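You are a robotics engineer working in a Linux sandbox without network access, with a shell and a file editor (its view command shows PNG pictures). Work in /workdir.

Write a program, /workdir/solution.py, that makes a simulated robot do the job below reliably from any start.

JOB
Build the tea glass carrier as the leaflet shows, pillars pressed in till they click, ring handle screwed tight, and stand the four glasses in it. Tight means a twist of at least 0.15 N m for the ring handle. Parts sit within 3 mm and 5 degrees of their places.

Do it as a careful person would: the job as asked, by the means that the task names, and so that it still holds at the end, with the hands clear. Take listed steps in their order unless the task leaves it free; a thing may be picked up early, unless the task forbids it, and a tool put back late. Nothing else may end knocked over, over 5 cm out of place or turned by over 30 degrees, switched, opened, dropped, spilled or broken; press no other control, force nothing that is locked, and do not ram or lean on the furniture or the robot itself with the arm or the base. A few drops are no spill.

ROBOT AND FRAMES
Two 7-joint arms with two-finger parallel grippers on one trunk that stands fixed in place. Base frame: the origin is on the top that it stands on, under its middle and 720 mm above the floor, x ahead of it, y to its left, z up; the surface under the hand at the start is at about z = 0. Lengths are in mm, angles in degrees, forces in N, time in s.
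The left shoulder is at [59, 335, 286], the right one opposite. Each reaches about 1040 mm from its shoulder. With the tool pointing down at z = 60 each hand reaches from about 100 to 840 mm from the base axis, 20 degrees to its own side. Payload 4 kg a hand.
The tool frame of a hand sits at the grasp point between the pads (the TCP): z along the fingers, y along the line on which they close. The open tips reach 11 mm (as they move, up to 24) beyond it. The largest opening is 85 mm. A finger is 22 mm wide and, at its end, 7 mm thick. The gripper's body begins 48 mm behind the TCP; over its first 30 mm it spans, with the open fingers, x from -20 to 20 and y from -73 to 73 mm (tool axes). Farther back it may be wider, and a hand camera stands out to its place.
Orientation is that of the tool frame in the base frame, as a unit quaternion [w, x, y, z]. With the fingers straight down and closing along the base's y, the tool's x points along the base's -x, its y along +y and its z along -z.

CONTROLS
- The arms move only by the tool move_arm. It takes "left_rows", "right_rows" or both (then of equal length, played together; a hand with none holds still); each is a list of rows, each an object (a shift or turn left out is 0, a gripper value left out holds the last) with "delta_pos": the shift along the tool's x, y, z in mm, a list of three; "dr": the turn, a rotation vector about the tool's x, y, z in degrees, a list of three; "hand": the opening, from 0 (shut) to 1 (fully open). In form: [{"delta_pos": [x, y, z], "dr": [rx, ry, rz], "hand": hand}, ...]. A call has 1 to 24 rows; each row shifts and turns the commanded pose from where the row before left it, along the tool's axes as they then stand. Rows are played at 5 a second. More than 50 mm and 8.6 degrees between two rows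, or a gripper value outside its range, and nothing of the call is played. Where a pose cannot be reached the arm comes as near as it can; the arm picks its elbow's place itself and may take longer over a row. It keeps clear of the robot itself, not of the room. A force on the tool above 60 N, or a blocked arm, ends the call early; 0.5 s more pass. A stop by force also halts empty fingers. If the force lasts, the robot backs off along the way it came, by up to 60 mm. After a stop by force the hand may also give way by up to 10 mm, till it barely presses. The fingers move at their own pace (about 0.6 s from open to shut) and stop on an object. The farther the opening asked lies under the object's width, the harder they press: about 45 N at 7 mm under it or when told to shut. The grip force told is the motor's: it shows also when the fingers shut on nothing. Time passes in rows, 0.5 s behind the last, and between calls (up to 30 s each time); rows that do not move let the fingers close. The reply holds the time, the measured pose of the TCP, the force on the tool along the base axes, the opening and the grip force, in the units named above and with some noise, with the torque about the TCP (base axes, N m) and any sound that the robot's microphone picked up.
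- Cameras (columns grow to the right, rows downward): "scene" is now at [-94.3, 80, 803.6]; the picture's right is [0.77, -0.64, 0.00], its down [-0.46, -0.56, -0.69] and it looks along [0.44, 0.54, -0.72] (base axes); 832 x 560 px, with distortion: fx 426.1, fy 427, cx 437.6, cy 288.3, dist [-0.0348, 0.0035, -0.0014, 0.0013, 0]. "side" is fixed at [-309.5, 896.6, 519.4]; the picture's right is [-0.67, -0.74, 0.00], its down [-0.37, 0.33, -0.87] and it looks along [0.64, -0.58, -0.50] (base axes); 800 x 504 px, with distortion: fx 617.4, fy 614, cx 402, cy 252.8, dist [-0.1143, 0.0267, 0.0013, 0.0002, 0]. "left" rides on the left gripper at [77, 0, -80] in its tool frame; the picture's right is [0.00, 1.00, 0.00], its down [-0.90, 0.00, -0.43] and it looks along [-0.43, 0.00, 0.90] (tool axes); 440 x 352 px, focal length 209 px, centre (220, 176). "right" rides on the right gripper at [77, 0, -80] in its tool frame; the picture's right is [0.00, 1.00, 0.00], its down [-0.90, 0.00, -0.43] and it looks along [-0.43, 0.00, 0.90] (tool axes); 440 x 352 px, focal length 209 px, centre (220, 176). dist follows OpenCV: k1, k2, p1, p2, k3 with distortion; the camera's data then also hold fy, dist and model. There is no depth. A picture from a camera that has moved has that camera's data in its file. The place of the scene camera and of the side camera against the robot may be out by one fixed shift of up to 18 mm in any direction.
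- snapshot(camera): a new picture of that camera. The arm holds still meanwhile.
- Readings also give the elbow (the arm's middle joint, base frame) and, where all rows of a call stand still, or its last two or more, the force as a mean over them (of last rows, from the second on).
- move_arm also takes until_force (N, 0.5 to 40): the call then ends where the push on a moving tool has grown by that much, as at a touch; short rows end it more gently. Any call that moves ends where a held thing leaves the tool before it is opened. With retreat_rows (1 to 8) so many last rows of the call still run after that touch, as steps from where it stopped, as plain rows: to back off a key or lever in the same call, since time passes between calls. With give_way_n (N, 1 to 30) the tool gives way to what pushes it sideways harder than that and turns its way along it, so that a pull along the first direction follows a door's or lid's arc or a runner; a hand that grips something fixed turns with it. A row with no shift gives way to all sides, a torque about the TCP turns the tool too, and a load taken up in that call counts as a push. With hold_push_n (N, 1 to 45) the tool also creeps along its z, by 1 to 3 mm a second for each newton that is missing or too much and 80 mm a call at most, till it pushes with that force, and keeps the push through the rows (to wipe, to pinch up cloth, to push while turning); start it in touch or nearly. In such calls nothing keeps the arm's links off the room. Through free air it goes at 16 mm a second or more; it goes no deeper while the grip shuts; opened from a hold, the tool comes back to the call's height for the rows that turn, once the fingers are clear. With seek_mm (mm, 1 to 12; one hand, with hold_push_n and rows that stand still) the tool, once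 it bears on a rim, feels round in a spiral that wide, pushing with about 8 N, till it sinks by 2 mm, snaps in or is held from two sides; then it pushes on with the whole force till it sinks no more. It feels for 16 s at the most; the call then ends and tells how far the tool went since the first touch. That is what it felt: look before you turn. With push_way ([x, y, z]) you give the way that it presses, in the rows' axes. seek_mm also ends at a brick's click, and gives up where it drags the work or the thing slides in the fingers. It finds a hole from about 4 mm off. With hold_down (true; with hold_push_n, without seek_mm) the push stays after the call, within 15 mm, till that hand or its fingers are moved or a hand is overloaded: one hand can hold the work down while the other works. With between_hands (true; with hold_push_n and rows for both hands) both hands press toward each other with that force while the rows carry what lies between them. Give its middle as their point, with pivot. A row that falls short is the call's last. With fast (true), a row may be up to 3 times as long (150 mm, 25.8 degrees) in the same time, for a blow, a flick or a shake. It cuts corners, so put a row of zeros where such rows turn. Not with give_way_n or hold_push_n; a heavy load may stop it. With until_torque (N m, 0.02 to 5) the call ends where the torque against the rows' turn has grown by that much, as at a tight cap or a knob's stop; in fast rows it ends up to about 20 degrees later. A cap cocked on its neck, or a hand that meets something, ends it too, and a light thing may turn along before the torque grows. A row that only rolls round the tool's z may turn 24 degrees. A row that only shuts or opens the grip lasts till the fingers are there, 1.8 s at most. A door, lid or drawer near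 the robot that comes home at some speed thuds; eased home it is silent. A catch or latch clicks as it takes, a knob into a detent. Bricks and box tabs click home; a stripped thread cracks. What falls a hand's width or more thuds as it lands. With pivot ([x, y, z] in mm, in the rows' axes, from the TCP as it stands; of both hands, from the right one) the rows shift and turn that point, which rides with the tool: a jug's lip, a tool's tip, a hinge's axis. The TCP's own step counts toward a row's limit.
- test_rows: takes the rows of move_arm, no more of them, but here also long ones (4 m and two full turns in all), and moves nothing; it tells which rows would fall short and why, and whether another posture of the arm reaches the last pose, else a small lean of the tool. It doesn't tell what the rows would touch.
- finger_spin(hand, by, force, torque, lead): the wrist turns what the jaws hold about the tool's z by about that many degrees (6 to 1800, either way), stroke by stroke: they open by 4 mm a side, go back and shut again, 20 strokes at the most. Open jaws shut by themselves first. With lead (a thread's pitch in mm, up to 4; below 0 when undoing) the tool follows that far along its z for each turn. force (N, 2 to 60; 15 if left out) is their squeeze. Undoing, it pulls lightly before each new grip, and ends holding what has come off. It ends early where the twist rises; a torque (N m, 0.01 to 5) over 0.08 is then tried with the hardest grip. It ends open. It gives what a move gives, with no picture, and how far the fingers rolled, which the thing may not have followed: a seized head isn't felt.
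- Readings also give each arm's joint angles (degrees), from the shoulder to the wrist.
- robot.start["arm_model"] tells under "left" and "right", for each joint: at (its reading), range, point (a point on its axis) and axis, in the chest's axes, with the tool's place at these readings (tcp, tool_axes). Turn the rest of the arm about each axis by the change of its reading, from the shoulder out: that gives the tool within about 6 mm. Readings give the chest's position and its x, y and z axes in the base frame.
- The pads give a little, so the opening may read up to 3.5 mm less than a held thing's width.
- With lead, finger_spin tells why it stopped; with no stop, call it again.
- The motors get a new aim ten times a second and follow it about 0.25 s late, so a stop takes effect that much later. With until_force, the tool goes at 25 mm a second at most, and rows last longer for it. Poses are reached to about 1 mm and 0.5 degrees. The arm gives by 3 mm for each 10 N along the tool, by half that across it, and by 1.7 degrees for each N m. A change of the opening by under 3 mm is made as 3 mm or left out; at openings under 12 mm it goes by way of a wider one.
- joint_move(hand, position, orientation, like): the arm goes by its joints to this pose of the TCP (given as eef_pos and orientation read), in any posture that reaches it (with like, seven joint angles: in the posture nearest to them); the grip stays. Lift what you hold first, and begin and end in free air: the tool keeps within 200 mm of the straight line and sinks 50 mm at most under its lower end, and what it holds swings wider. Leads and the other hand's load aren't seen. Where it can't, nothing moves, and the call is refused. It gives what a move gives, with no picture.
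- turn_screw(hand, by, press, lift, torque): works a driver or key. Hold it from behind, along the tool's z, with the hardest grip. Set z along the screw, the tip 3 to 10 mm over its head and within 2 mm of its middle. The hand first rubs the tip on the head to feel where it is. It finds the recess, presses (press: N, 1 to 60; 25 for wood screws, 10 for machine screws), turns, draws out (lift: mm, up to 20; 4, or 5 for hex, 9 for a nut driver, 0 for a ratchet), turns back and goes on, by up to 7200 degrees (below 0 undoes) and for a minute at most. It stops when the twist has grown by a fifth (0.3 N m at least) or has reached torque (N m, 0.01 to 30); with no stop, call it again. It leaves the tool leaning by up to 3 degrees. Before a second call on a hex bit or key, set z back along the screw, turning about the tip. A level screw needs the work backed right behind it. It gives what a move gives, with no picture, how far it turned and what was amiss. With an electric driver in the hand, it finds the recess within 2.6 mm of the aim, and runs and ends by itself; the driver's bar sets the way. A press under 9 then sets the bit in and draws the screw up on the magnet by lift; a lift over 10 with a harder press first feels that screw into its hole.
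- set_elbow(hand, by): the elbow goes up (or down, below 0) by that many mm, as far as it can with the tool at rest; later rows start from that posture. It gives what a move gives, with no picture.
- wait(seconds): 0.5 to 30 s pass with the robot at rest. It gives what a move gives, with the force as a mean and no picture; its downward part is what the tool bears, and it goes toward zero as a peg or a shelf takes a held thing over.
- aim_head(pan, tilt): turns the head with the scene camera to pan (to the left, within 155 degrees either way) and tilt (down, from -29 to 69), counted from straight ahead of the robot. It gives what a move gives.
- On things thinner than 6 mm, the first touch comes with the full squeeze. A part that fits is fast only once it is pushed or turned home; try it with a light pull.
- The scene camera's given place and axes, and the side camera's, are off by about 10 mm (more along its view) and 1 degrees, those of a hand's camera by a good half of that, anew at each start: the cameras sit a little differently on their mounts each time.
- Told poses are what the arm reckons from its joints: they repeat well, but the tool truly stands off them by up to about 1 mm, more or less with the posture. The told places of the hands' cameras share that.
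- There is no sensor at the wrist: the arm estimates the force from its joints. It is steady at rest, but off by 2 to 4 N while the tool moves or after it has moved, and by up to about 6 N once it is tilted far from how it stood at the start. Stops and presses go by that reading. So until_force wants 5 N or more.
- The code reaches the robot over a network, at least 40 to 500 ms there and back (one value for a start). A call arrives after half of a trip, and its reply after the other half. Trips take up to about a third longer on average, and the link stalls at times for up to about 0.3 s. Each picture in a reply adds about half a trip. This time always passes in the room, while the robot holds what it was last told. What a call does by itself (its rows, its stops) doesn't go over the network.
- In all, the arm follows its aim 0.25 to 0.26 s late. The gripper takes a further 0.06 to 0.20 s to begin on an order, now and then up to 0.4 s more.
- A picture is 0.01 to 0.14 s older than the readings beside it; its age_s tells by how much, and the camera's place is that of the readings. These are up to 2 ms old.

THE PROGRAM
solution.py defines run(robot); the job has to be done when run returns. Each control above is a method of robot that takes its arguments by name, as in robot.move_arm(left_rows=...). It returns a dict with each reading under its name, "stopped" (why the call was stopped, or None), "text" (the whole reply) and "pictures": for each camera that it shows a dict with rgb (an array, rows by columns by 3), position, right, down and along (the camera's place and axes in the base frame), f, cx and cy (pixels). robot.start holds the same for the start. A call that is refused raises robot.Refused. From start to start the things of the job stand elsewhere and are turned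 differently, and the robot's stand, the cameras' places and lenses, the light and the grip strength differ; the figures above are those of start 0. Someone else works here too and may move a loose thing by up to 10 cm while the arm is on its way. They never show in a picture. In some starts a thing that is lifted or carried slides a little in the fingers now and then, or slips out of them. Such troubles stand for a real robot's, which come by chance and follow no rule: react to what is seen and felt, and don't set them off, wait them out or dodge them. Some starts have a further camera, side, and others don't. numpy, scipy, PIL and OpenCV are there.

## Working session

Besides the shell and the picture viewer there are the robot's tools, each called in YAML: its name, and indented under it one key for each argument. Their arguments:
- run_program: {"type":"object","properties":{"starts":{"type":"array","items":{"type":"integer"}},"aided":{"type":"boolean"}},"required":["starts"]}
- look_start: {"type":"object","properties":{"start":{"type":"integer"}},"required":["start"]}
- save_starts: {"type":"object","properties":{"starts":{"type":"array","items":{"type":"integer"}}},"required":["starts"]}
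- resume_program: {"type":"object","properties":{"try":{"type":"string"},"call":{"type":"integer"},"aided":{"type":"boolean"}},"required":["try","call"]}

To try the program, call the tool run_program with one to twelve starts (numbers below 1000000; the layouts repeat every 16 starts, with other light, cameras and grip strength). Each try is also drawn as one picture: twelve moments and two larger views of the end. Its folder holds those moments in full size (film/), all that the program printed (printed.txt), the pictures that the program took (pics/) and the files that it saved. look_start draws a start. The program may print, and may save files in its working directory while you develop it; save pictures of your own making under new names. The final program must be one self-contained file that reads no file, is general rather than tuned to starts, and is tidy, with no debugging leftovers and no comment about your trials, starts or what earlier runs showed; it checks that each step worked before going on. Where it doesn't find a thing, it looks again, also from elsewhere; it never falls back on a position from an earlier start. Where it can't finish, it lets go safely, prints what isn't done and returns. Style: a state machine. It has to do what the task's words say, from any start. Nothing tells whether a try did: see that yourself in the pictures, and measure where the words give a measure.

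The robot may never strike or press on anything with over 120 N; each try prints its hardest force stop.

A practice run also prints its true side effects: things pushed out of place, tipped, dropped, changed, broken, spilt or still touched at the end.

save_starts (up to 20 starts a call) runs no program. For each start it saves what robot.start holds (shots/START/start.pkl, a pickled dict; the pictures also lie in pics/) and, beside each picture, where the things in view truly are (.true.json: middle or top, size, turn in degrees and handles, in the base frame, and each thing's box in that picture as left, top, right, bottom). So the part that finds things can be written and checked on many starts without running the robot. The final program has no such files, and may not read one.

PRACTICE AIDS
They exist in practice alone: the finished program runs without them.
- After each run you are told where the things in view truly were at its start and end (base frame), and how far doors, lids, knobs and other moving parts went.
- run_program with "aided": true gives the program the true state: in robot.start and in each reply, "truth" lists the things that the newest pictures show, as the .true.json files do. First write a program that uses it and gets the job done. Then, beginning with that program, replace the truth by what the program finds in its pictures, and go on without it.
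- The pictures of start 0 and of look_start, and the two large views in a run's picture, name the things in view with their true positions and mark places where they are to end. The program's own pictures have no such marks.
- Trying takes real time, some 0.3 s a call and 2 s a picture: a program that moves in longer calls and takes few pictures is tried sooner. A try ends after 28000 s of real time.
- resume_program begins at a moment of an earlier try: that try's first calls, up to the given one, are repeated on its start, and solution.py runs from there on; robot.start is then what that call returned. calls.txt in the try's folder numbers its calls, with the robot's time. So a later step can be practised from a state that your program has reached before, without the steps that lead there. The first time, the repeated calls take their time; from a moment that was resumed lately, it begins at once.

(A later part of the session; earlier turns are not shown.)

View /workdir/v/sc0.png

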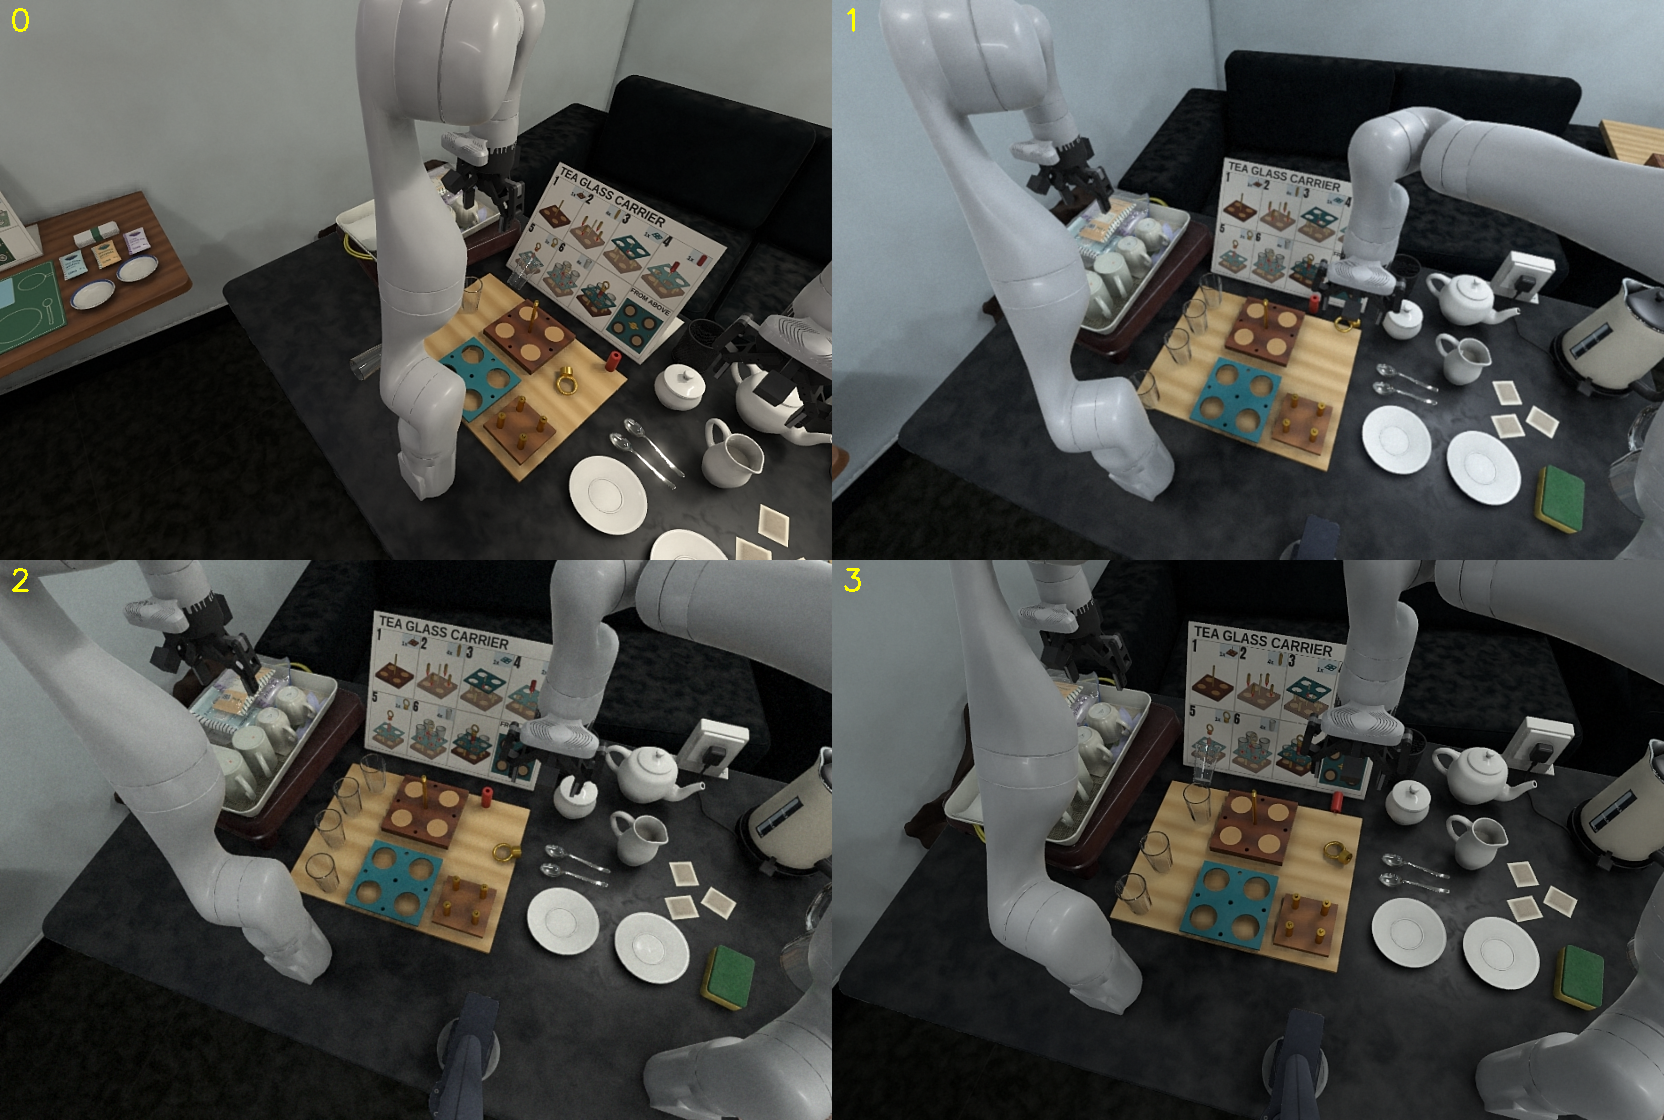

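View /workdir/v/sc1.png

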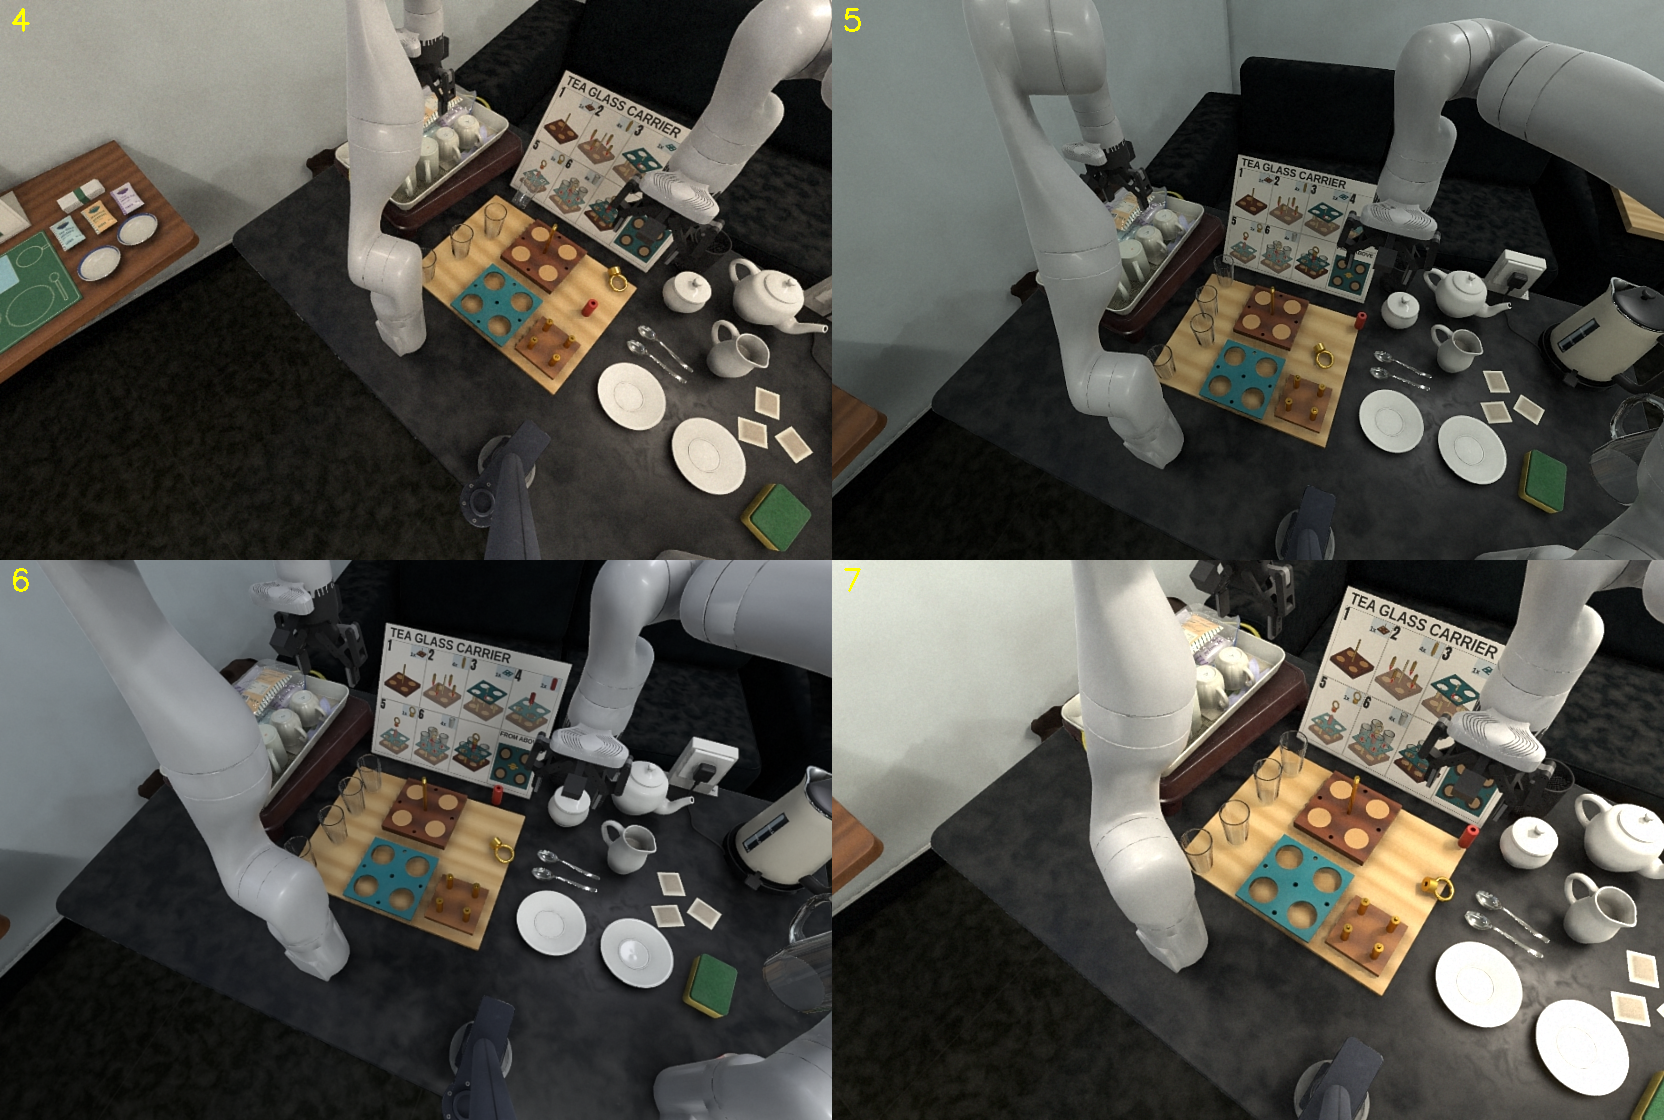

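View /workdir/v/sc2.png

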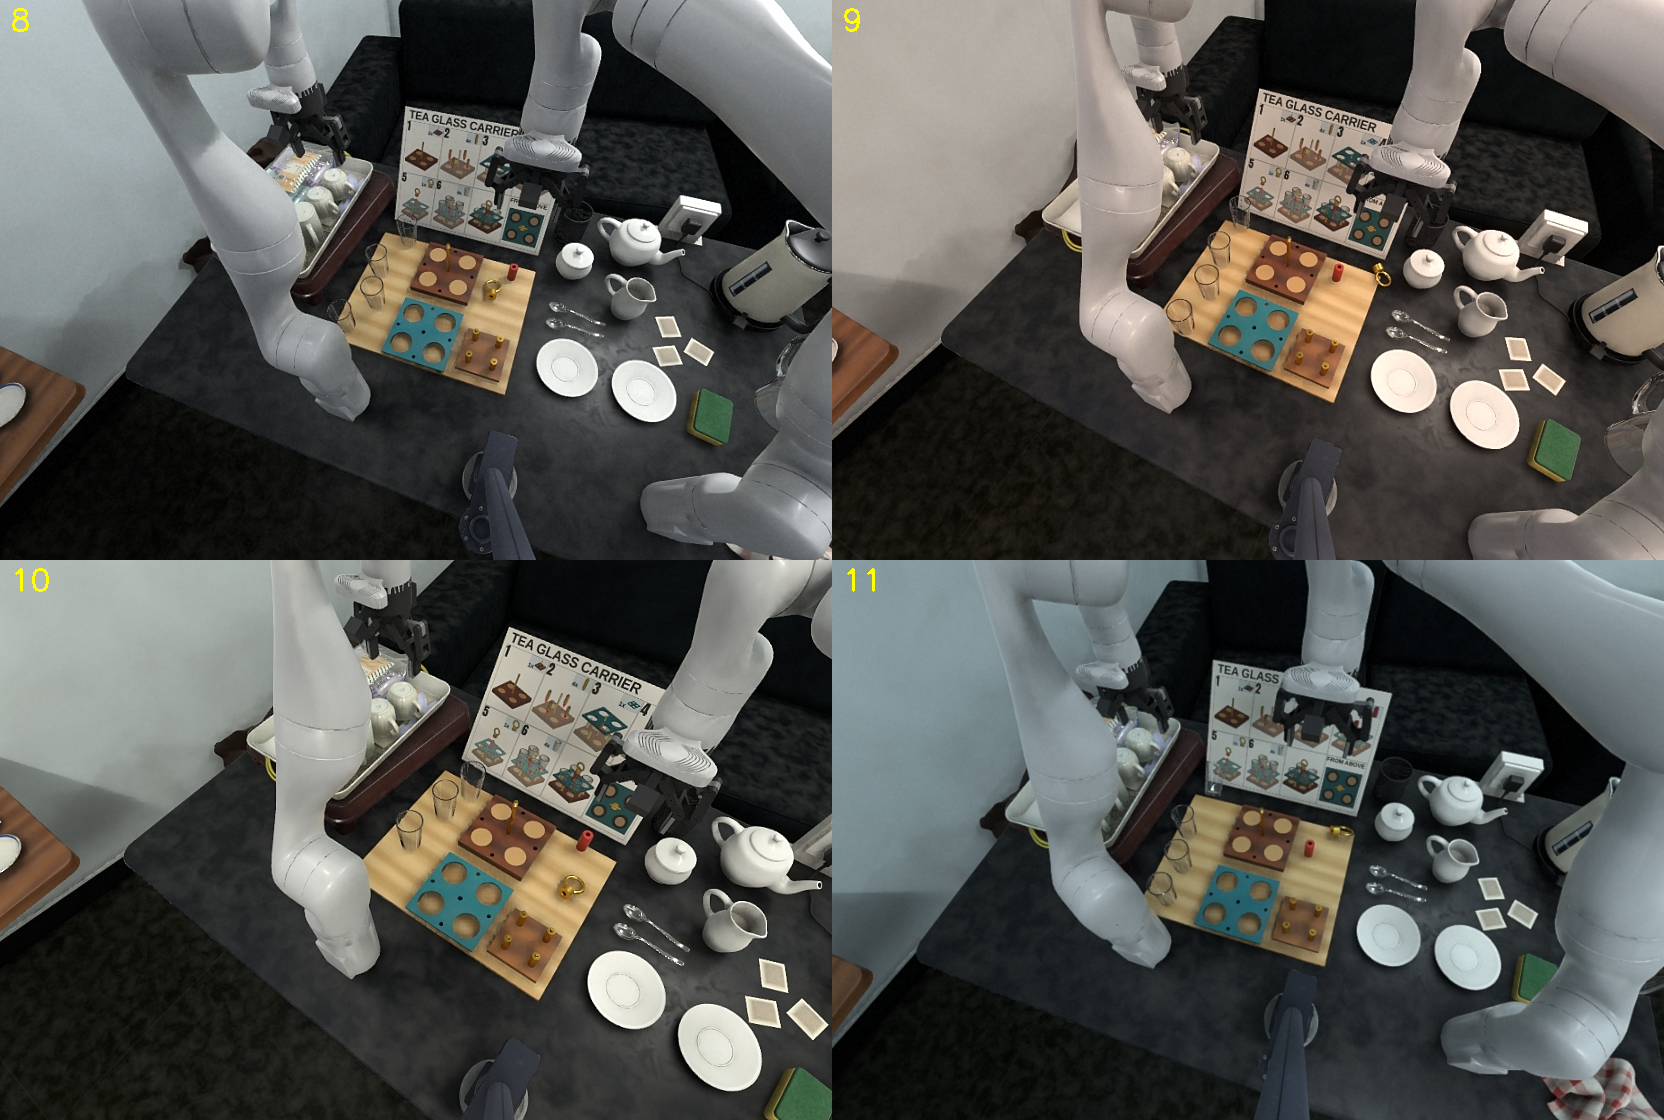

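View /workdir/v/sc3.png

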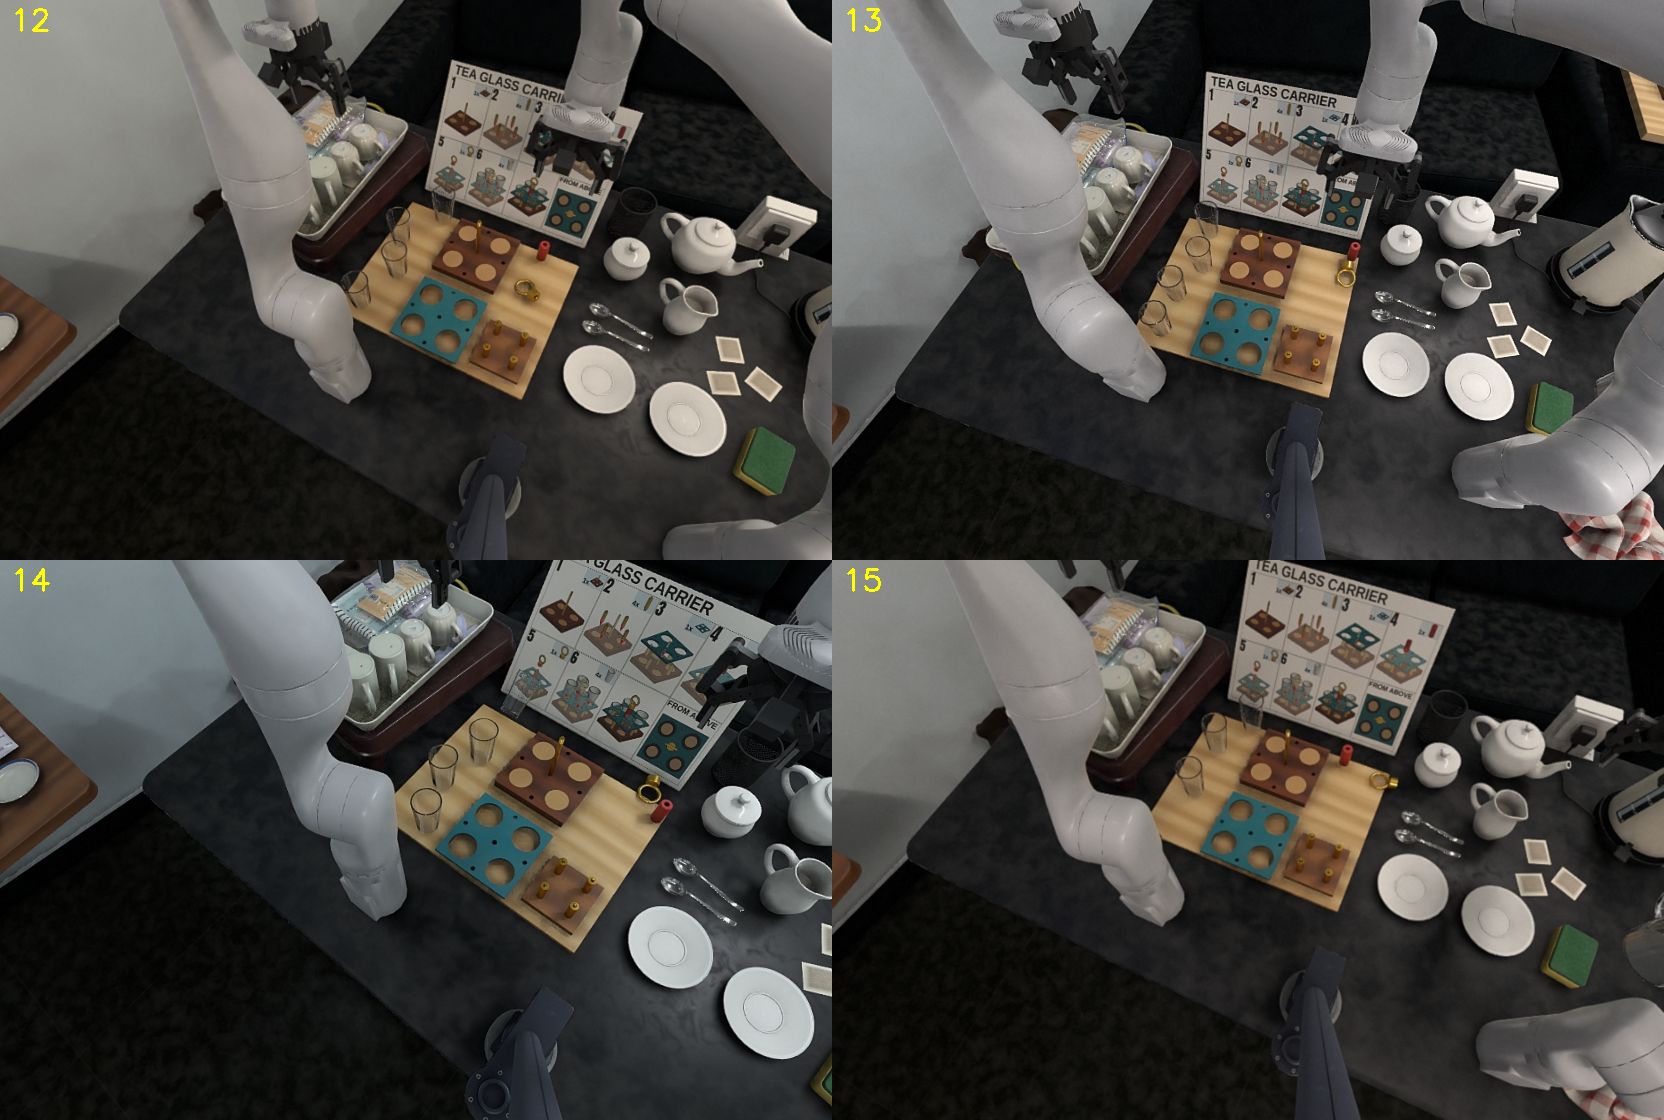

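```bash
cd /workdir; cat > solution.py <<'E'
import numpy as np, pickle
from scipy.spatial.transform import Rotation as Rot
from PIL import Image
def qR(q): return Rot.from_quat([q[1],q[2],q[3],q[0]]).as_matrix()
def down(yaw=0,pitch=0):
    R=np.diag([-1.,1,-1])
    return Rot.from_euler('z',yaw,degrees=True).as_matrix()@Rot.from_euler('y',-pitch,degrees=True).as_matrix()@R
class A:
    def __init__(s,r): s.r=r; s.last=r.start; s.n=0
    def go(s,h,p,R,hand=None,**kw):
        p0=np.array(s.last[h+'_eef_pos']);R0=qR(s.last[h+'_orientation'])
        p=np.array(p,float); rv=Rot.from_matrix(R0.T@R).as_rotvec(degrees=True)
        n=int(max(1,np.ceil(np.linalg.norm(p-p0)/40),np.ceil(np.linalg.norm(rv)/8)))
        rows=[];Rc=R0
        for i in range(n):
            row={'delta_pos':list(map(float,Rc.T@(p-p0)/n)),'dr':list(map(float,rv/n))}
            if hand is not None: row['hand']=hand
            rows.append(row);Rc=Rc@Rot.from_rotvec(rv/n,degrees=True).as_matrix()
        for i in range(0,n,24):
            s.last=s.r.move_arm(**{h+'_rows':rows[i:i+24]},**kw)
        print(h,p,s.last[h+'_eef_pos'],s.last['stopped'],list(s.last.get('pictures',{})))
    def snap(s,c,name):
        o=s.r.snapshot(camera=c); print(list(o.keys()),list(o['pictures']))
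        pickle.dump(o,open(name+'.pkl','wb'))
        Image.fromarray(o['pictures'][c]['rgb']).save(name+'.png')
def run(robot):
    a=A(robot)
    print(robot.start.get('truth'))
    a.go('right',[400,-200,330],down())
    print(a.last['text'])
    a.snap('scene','scene')
    a.go('left',[430,225,300],down())
    a.snap('left','top')
    a.go('left',[500,225,230],down(0,30))
    a.snap('left','leaf')
    a.go('left',[520,300,190],down(0,30))
    a.snap('left','leaf1')
    a.go('left',[520,150,190],down(0,30))
    a.snap('left','leaf2')
    a.go('left',[430,225,170],down(0,0))
    a.snap('left','base')
    a.go('left',[430,225,170],down(0,-25))
    a.snap('left','base2')
    a.go('left',[270,225,120],down(0,0))
    a.snap('left','plate')
    a.go('left',[270,80,120],down(0,0))
    a.snap('left','pillars')
    a.go('left',[240,80,120],down(0,25))
    a.snap('left','pillars2')
    a.go('left',[397,91,120],down(0,0))
    a.go('left',[397,91,70],down(0,0))
    a.snap('left','ring')
    a.go('left',[397,91,200],down(0,0))
    a.go('left',[350,380,170],down(0,0))
    a.snap('left','glass')
E
```

```text
(no output)
```

run_program:
  starts: [12]
  aided: true

```text
start 12: the program ran to its end; ended at 35 s after 26 calls; force stops 0; side effects: none; picture: runs/002_start12/film.png
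truly, at the start (base frame, mm): teal hole plate middle [249.0, 225.0, 22.0], turned -90.0 degrees; red sleeve middle [494.0, 94.0, 34.0], turned -4.0 degrees; tea glass middle [211.0, 393.0, 52.0], turned 101.0 degrees; tea glass middle [312.0, 362.0, 52.0], turned -84.0 degrees; tea glass middle [396.0, 403.0, 52.0], turned 17.0 degrees; tea glass middle [497.0, 344.0, 52.0], turned -170.0 degrees; brass pillar middle [217.0, 107.0, 41.0], turned -90.0 degrees; brass pillar middle [217.0, 52.0, 41.0], turned -90.0 degrees; brass pillar middle [272.0, 107.0, 41.0], turned -90.0 degrees; brass pillar middle [272.0, 52.0, 41.0], turned -90.0 degrees; ring handle middle [397.0, 91.0, 18.0], turned 149.0 degrees; mug middle [383.0, 575.0, 124.0], turned -128.0 degrees; mug middle [314.0, 582.0, 124.0], turned -114.0 degrees; tea cup middle [473.0, 581.0, 116.0], turned -97.0 degrees; tea cup middle [547.0, 573.0, 116.0], turned -92.0 degrees; serving tray middle [450.0, 650.0, 100.0], turned -90.0 degrees
truly, at the end (base frame, mm): teal hole plate middle [249.0, 225.0, 22.0], turned -90.0 degrees; red sleeve middle [494.0, 94.0, 34.0], turned -4.0 degrees; tea glass middle [211.0, 393.0, 52.0], turned 101.0 degrees; tea glass middle [312.0, 362.0, 52.0], turned -84.0 degrees; tea glass middle [396.0, 403.0, 52.0], turned 17.0 degrees; tea glass middle [497.0, 344.0, 52.0], turned -170.0 degrees; brass pillar middle [217.0, 107.0, 41.0], turned -90.0 degrees; brass pillar middle [217.0, 52.0, 41.0], turned -90.0 degrees; brass pillar middle [272.0, 107.0, 41.0], turned -90.0 degrees; brass pillar middle [272.0, 52.0, 41.0], turned -90.0 degrees; ring handle middle [397.0, 91.0, 18.0], turned 149.0 degrees; mug middle [383.0, 575.0, 124.0], turned -128.0 degrees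; mug middle [314.0, 582.0, 124.0], turned -114.0 degrees; carrier base middle [429.0, 225.0, 73.0], turned -90.0 degrees; pale parts board middle [342.0, 225.0, 11.0], turned -90.0 degrees; tea cup middle [473.0, 581.0, 116.0], turned -97.0 degrees
80, 'foot_top_z': [84.0, 148.0], 'handles': [[546.0, 529.0, 108.0]]}, {'name': 'serving tray', 'centre': [450.0, 650.0, 100.0], 'size': [277.0, 478.0, 40.0], 'yaw': -90.0, 'tilt': 0, 'foot_top_z': [80.0, 120.0], 'handles': [[218.0, 650.0, 111.0], [682.0, 650.0, 111.0]]}]
right [ 400. -200.  330.] [400.0, -200.3, 329.9] None []
t: 2.5
left_eef_pos: [400.5, 544.2, 326.2]
left_orientation: [0.0, 0.0, 1.0, 0.0]
left_wrist_force: [0.8, 0.0, 0.0]
left_moment: [0.01, 0.13, 0.03]
left_gripper_width: 85.2
left_grip_force: 0.1
left_joint angles: [-5.0, 13.8, 35.5, 89.2, -8.2, 79.6, -138.8]
left_elbow: [163.1, 346.0, 694.1]
right_eef_pos: [400.0, -200.3, 329.9]
right_orientation: [0.001, 0.001, 1.0, 0.001]
right_wrist_force: [-0.1, 0.3, -0.8]
right_moment: [-0.04, 0.17, 0.02]
right_gripper_width: 85.2
right_grip_force: 0.0
right_joint angles: [21.7, 7.5, 1.3, 94.1, -0.3, 78.3, 159.5]
right_elbow: [113.0, -315.0, 702.9]
right joints allow a turn about the tool's z of: [340.0, -10.0]
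chest position: [0.0, -0.1, 285.7]
chest axes: [[1.0, -0.0001, 0.0], [0.0001, 1.0, 0.0], [0.0, 0.0, 1.0]]
head pan, tilt: [27.6, 57.8]
['stopped', 'text', 'taken', 'truth', 'pictures'] ['scene']
left [430. 225. 300.] [430.0, 224.4, 301.2] None []
['stopped', 'text', 'taken', 'truth', 'pictures'] ['left']
left [500. 225. 230.] [499.8, 224.9, 229.2] None []
['stopped', 'text', 'taken', 'truth', 'pictures'] ['left']
left [520. 300. 190.] [519.6, 300.9, 190.4] None []
['stopped', 'text', 'taken', 'truth', 'pictures'] ['left']
left [520. 150. 190.] [520.1, 149.1, 189.0] None []
['stopped', 'text', 'taken', 'truth', 'pictures'] ['left']
left [430. 225. 170.] [429.8, 225.7, 170.1] None []
['stopped', 'text', 'taken', 'truth', 'pictures'] ['left']
left [430. 225. 170.] [430.3, 224.5, 169.6] None []
['stopped', 'text', 'taken', 'truth', 'pictures'] ['left']
left [270. 225. 120.] [269.9, 224.6, 119.4] None []
['stopped', 'text', 'taken', 'truth', 'pictures'] ['left']
left [270.  80. 120.] [269.5, 80.2, 119.6] None []
['stopped', 'text', 'taken', 'truth', 'pictures'] ['left']
left [240.  80. 120.] [259.0, 80.2, 120.2] None []
['stopped', 'text', 'taken', 'truth', 'pictures'] ['left']
left [397.  91. 120.] [397.1, 90.5, 119.8] None []
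left [397.  91.  70.] [396.2, 91.4, 70.2] None []
['stopped', 'text', 'taken', 'truth', 'pictures'] ['left']
left [397.  91. 200.] [397.1, 91.0, 200.0] None []
left [350. 380. 170.] [350.3, 378.8, 170.7] None []
['stopped', 'text', 'taken', 'truth', 'pictures'] ['left']
```

```bash
cd /workdir; ls -R runs/002_start12 | head -80; cat runs/002_start12/calls.txt | cut -c1-200 | head -10; ls runs
```

```text
runs/002_start12:
base.pkl
base.png
base2.pkl
base2.png
calls.txt
film
film.png
glass.pkl
glass.png
leaf.pkl
leaf.png
leaf1.pkl
leaf1.png
leaf2.pkl
leaf2.png
pics
pillars.pkl
pillars.png
pillars2.pkl
pillars2.png
plate.pkl
plate.png
printed.txt
ring.pkl
ring.png
scene.pkl
scene.png
solution.py
top.pkl
top.png

runs/002_start12/film:
00_0s.png
01_3s.png
02_3s.png
03_9s.png
04_15s.png
05_15s.png
06_21s.png
07_21s.png
08_27s.png
09_34s.png
10_34s.png
11_35s.png

runs/002_start12/pics:
000_left.json
000_left.png
000_right.json
000_right.png
000_scene.json
000_scene.png
000_side.json
000_side.png
002_scene.json
002_scene.png
004_left.json
004_left.png
007_left.json
007_left.png
009_left.json
009_left.png
011_left.json
011_left.png
014_left.json
014_left.png
016_left.json
016_left.png
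018_left.json
018_left.png
021_left.json
021_left.png
023_left.json
023_left.png
027_left.json
027_left.png
031_left.json
031_left.png
1 2.5 s move_arm
2 2.9 s snapshot
3 6.3 s move_arm
4 6.6 s snapshot
5 8.8 s move_arm
6 9.1 s snapshot
7 10.9 s move_arm
8 11.4 s snapshot
9 13.2 s move_arm
10 13.6 s snapshot
002_start12
```

View /workdir/runs/002_start12/film.png

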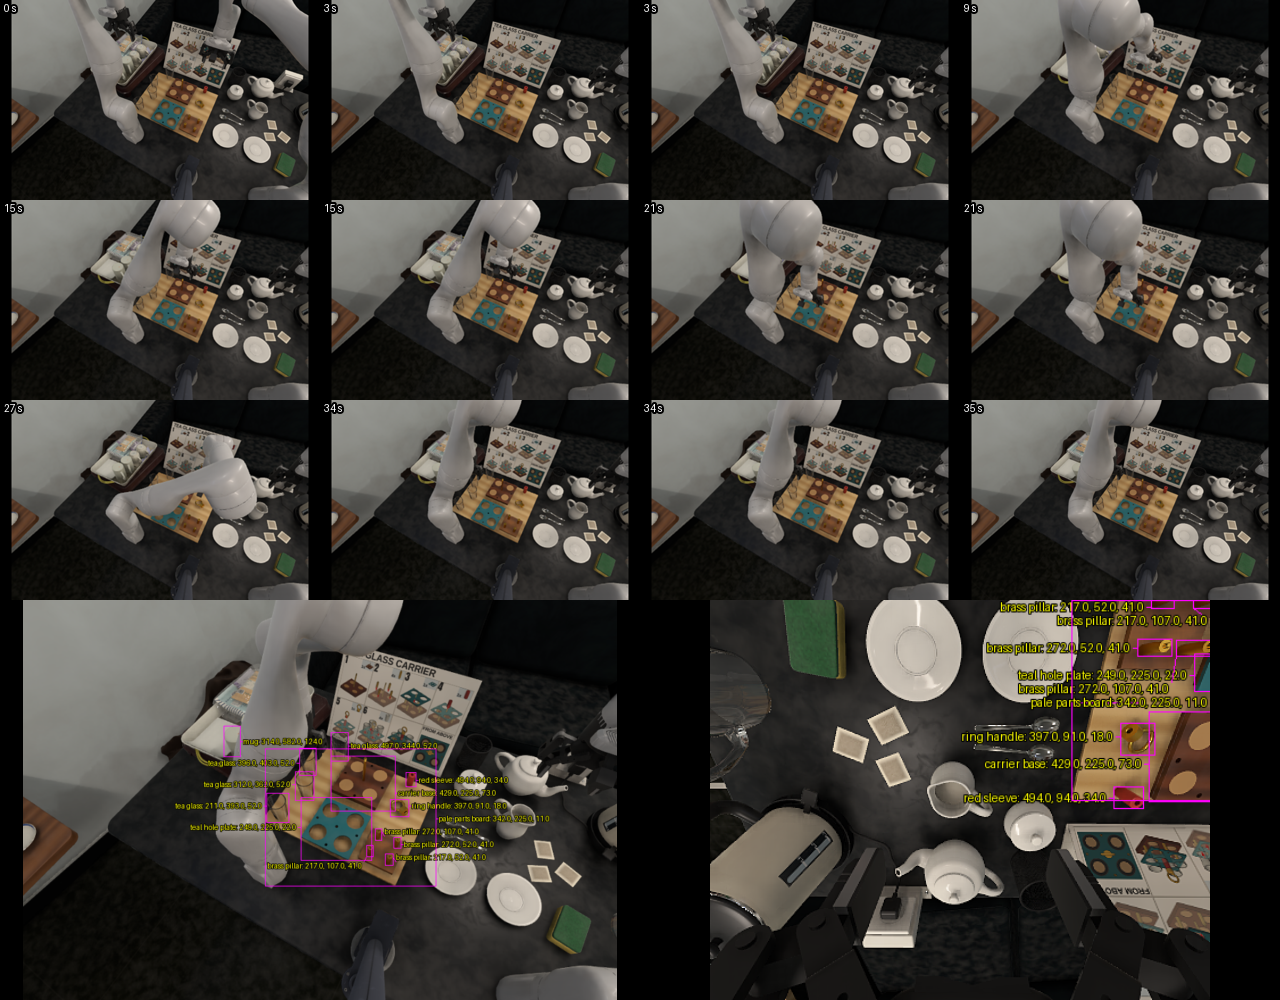

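```bash
cd /workdir; cat > mont.py <<'E'
import sys,cv2,numpy as np
# usage: mont.py out cols scale rot files...
out,cols,sc,rot=sys.argv[1],int(sys.argv[2]),float(sys.argv[3]),int(sys.argv[4])
ims=[]
for f in sys.argv[5:]:
    im=cv2.imread(f)
    if rot: im=im[::-1,::-1].copy()
    im=cv2.resize(im,None,fx=sc,fy=sc,interpolation=cv2.INTER_CUBIC if sc>1 else cv2.INTER_AREA)
    cv2.putText(im,f.split('/')[-1][:-4],(5,16),0,0.55,(0,255,255),1)
    ims.append(im)
H=max(i.shape[0] for i in ims);W=max(i.shape[1] for i in ims)
rows=(len(ims)+cols-1)//cols
M=np.zeros((rows*H,cols*W,3),np.uint8)
for k,i in enumerate(ims): M[k//cols*H:k//cols*H+i.shape[0],k%cols*W:k%cols*W+i.shape[1]]=i
cv2.imwrite(out,M)
E
R=runs/002_start12; python3 mont.py v/a.png 2 2 1 $R/leaf.png $R/leaf1.png $R/leaf2.png $R/top.png;  python3 mont.py v/b.png 2 2 1 $R/base.png $R/base2.png $R/plate.png $R/pillars.png;  python3 mont.py v/c.png 2 2 1 $R/pillars2.png $R/ring.png $R/glass.png; python3 -c "
import pickle,glob
seen={}
for f in glob.glob('$R/*.pkl'):
    d=pickle.load(open(f,'rb'))
    for t in d['truth']: seen[t['name']]=t
for t in seen.values(): print(t)
print(d['taken'],d['text'])
"
```

```text
{'name': 'teal hole plate', 'centre': [249.0, 225.0, 22.0], 'size': [150.0, 150.0, 6.0], 'yaw': -90.0, 'tilt': 0, 'foot_top_z': [19.0, 25.0]}
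{'name': 'red sleeve', 'centre': [494.0, 94.0, 34.0], 'size': [22.0, 21.0, 50.0], 'yaw': -4.0, 'tilt': 0, 'foot_top_z': [9.0, 59.0]}
{'name': 'tea glass', 'centre': [497.0, 344.0, 52.0], 'size': [54.0, 54.0, 85.0], 'yaw': -170.0, 'tilt': 0, 'foot_top_z': [9.0, 94.0]}
{'name': 'brass pillar', 'centre': [272.0, 52.0, 41.0], 'size': [14.0, 14.0, 57.0], 'yaw': -90.0, 'tilt': 0, 'foot_top_z': [12.0, 69.0]}
{'name': 'ring handle', 'centre': [397.0, 91.0, 18.0], 'size': [46.0, 26.0, 60.0], 'yaw': 149.0, 'tilt': 103, 'foot_top_z': [-1.0, 38.0]}
{'name': 'mug', 'centre': [314.0, 582.0, 124.0], 'size': [98.0, 68.0, 80.0], 'yaw': -114.0, 'tilt': 180, 'foot_top_z': [84.0, 164.0], 'handles': [[296.0, 541.0, 115.0]]}
{'name': 'tea cup', 'centre': [473.0, 581.0, 116.0], 'size': [95.0, 70.0, 64.0], 'yaw': -97.0, 'tilt': 180, 'foot_top_z': [84.0, 148.0], 'handles': [[467.0, 537.0, 108.0]]}
{'name': 'serving tray', 'centre': [450.0, 650.0, 100.0], 'size': [277.0, 478.0, 40.0], 'yaw': -90.0, 'tilt': 0, 'foot_top_z': [80.0, 120.0], 'handles': [[218.0, 650.0, 111.0], [682.0, 650.0, 111.0]]}
{'name': 'pale parts board', 'centre': [342.0, 225.0, 11.0], 'size': [430.0, 340.0, 21.0], 'yaw': -90.0, 'tilt': 0, 'foot_top_z': [0.0, 21.0]}
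{'name': 'carrier base', 'centre': [429.0, 225.0, 73.0], 'size': [150.0, 150.0, 127.0], 'yaw': -90.0, 'tilt': 0, 'foot_top_z': [9.0, 136.0]}
{'name': 'milk jug', 'centre': [480.0, -200.0, 50.0], 'size': [115.0, 75.0, 100.0], 'yaw': 60.0, 'tilt': 0, 'foot_top_z': [0.0, 100.0], 'handles': [[507.0, -154.0, 64.0]]}
{'name': 'sugar bowl lid', 'centre': [550.0, -75.0, 76.0], 'size': [78.0, 78.0, 36.0], 'yaw': -90.0, 'tilt': 0, 'foot_top_z': [58.0, 94.0], 'handles': [[550.0, -75.0, 90.0]]}
{'name': 'teapot lid', 'centre': [651.0, -213.0, 110.0], 'size': [73.0, 73.0, 34.0], 'yaw': 70.0, 'tilt': 0, 'foot_top_z': [93.0, 127.0], 'handles': [[651.0, -213.0, 123.0]]}
{'name': 'glass carrier leaflet', 'centre': [665.0, 225.0, 133.0], 'size': [420.0, 193.0, 265.0], 'yaw': -90.0, 'tilt': 0, 'foot_top_z': [0.0, 265.0]}
{'name': 'sugar bowl', 'centre': [550.0, -75.0, 33.0], 'size': [89.0, 89.0, 65.0], 'yaw': -90.0, 'tilt': 0, 'foot_top_z': [0.0, 65.0]}
{'name': 'teaspoon', 'centre': [420.0, -110.0, 7.0], 'size': [140.0, 29.0, 14.0], 'yaw': 86.0, 'tilt': 0, 'foot_top_z': [0.0, 14.0], 'handles': [[419.0, -129.0, 7.0]]}
{'name': 'saucer', 'centre': [275.0, -105.0, 9.0], 'size': [135.0, 133.0, 18.0], 'yaw': -90.0, 'tilt': 0, 'foot_top_z': [0.0, 18.0]}
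 taken
```

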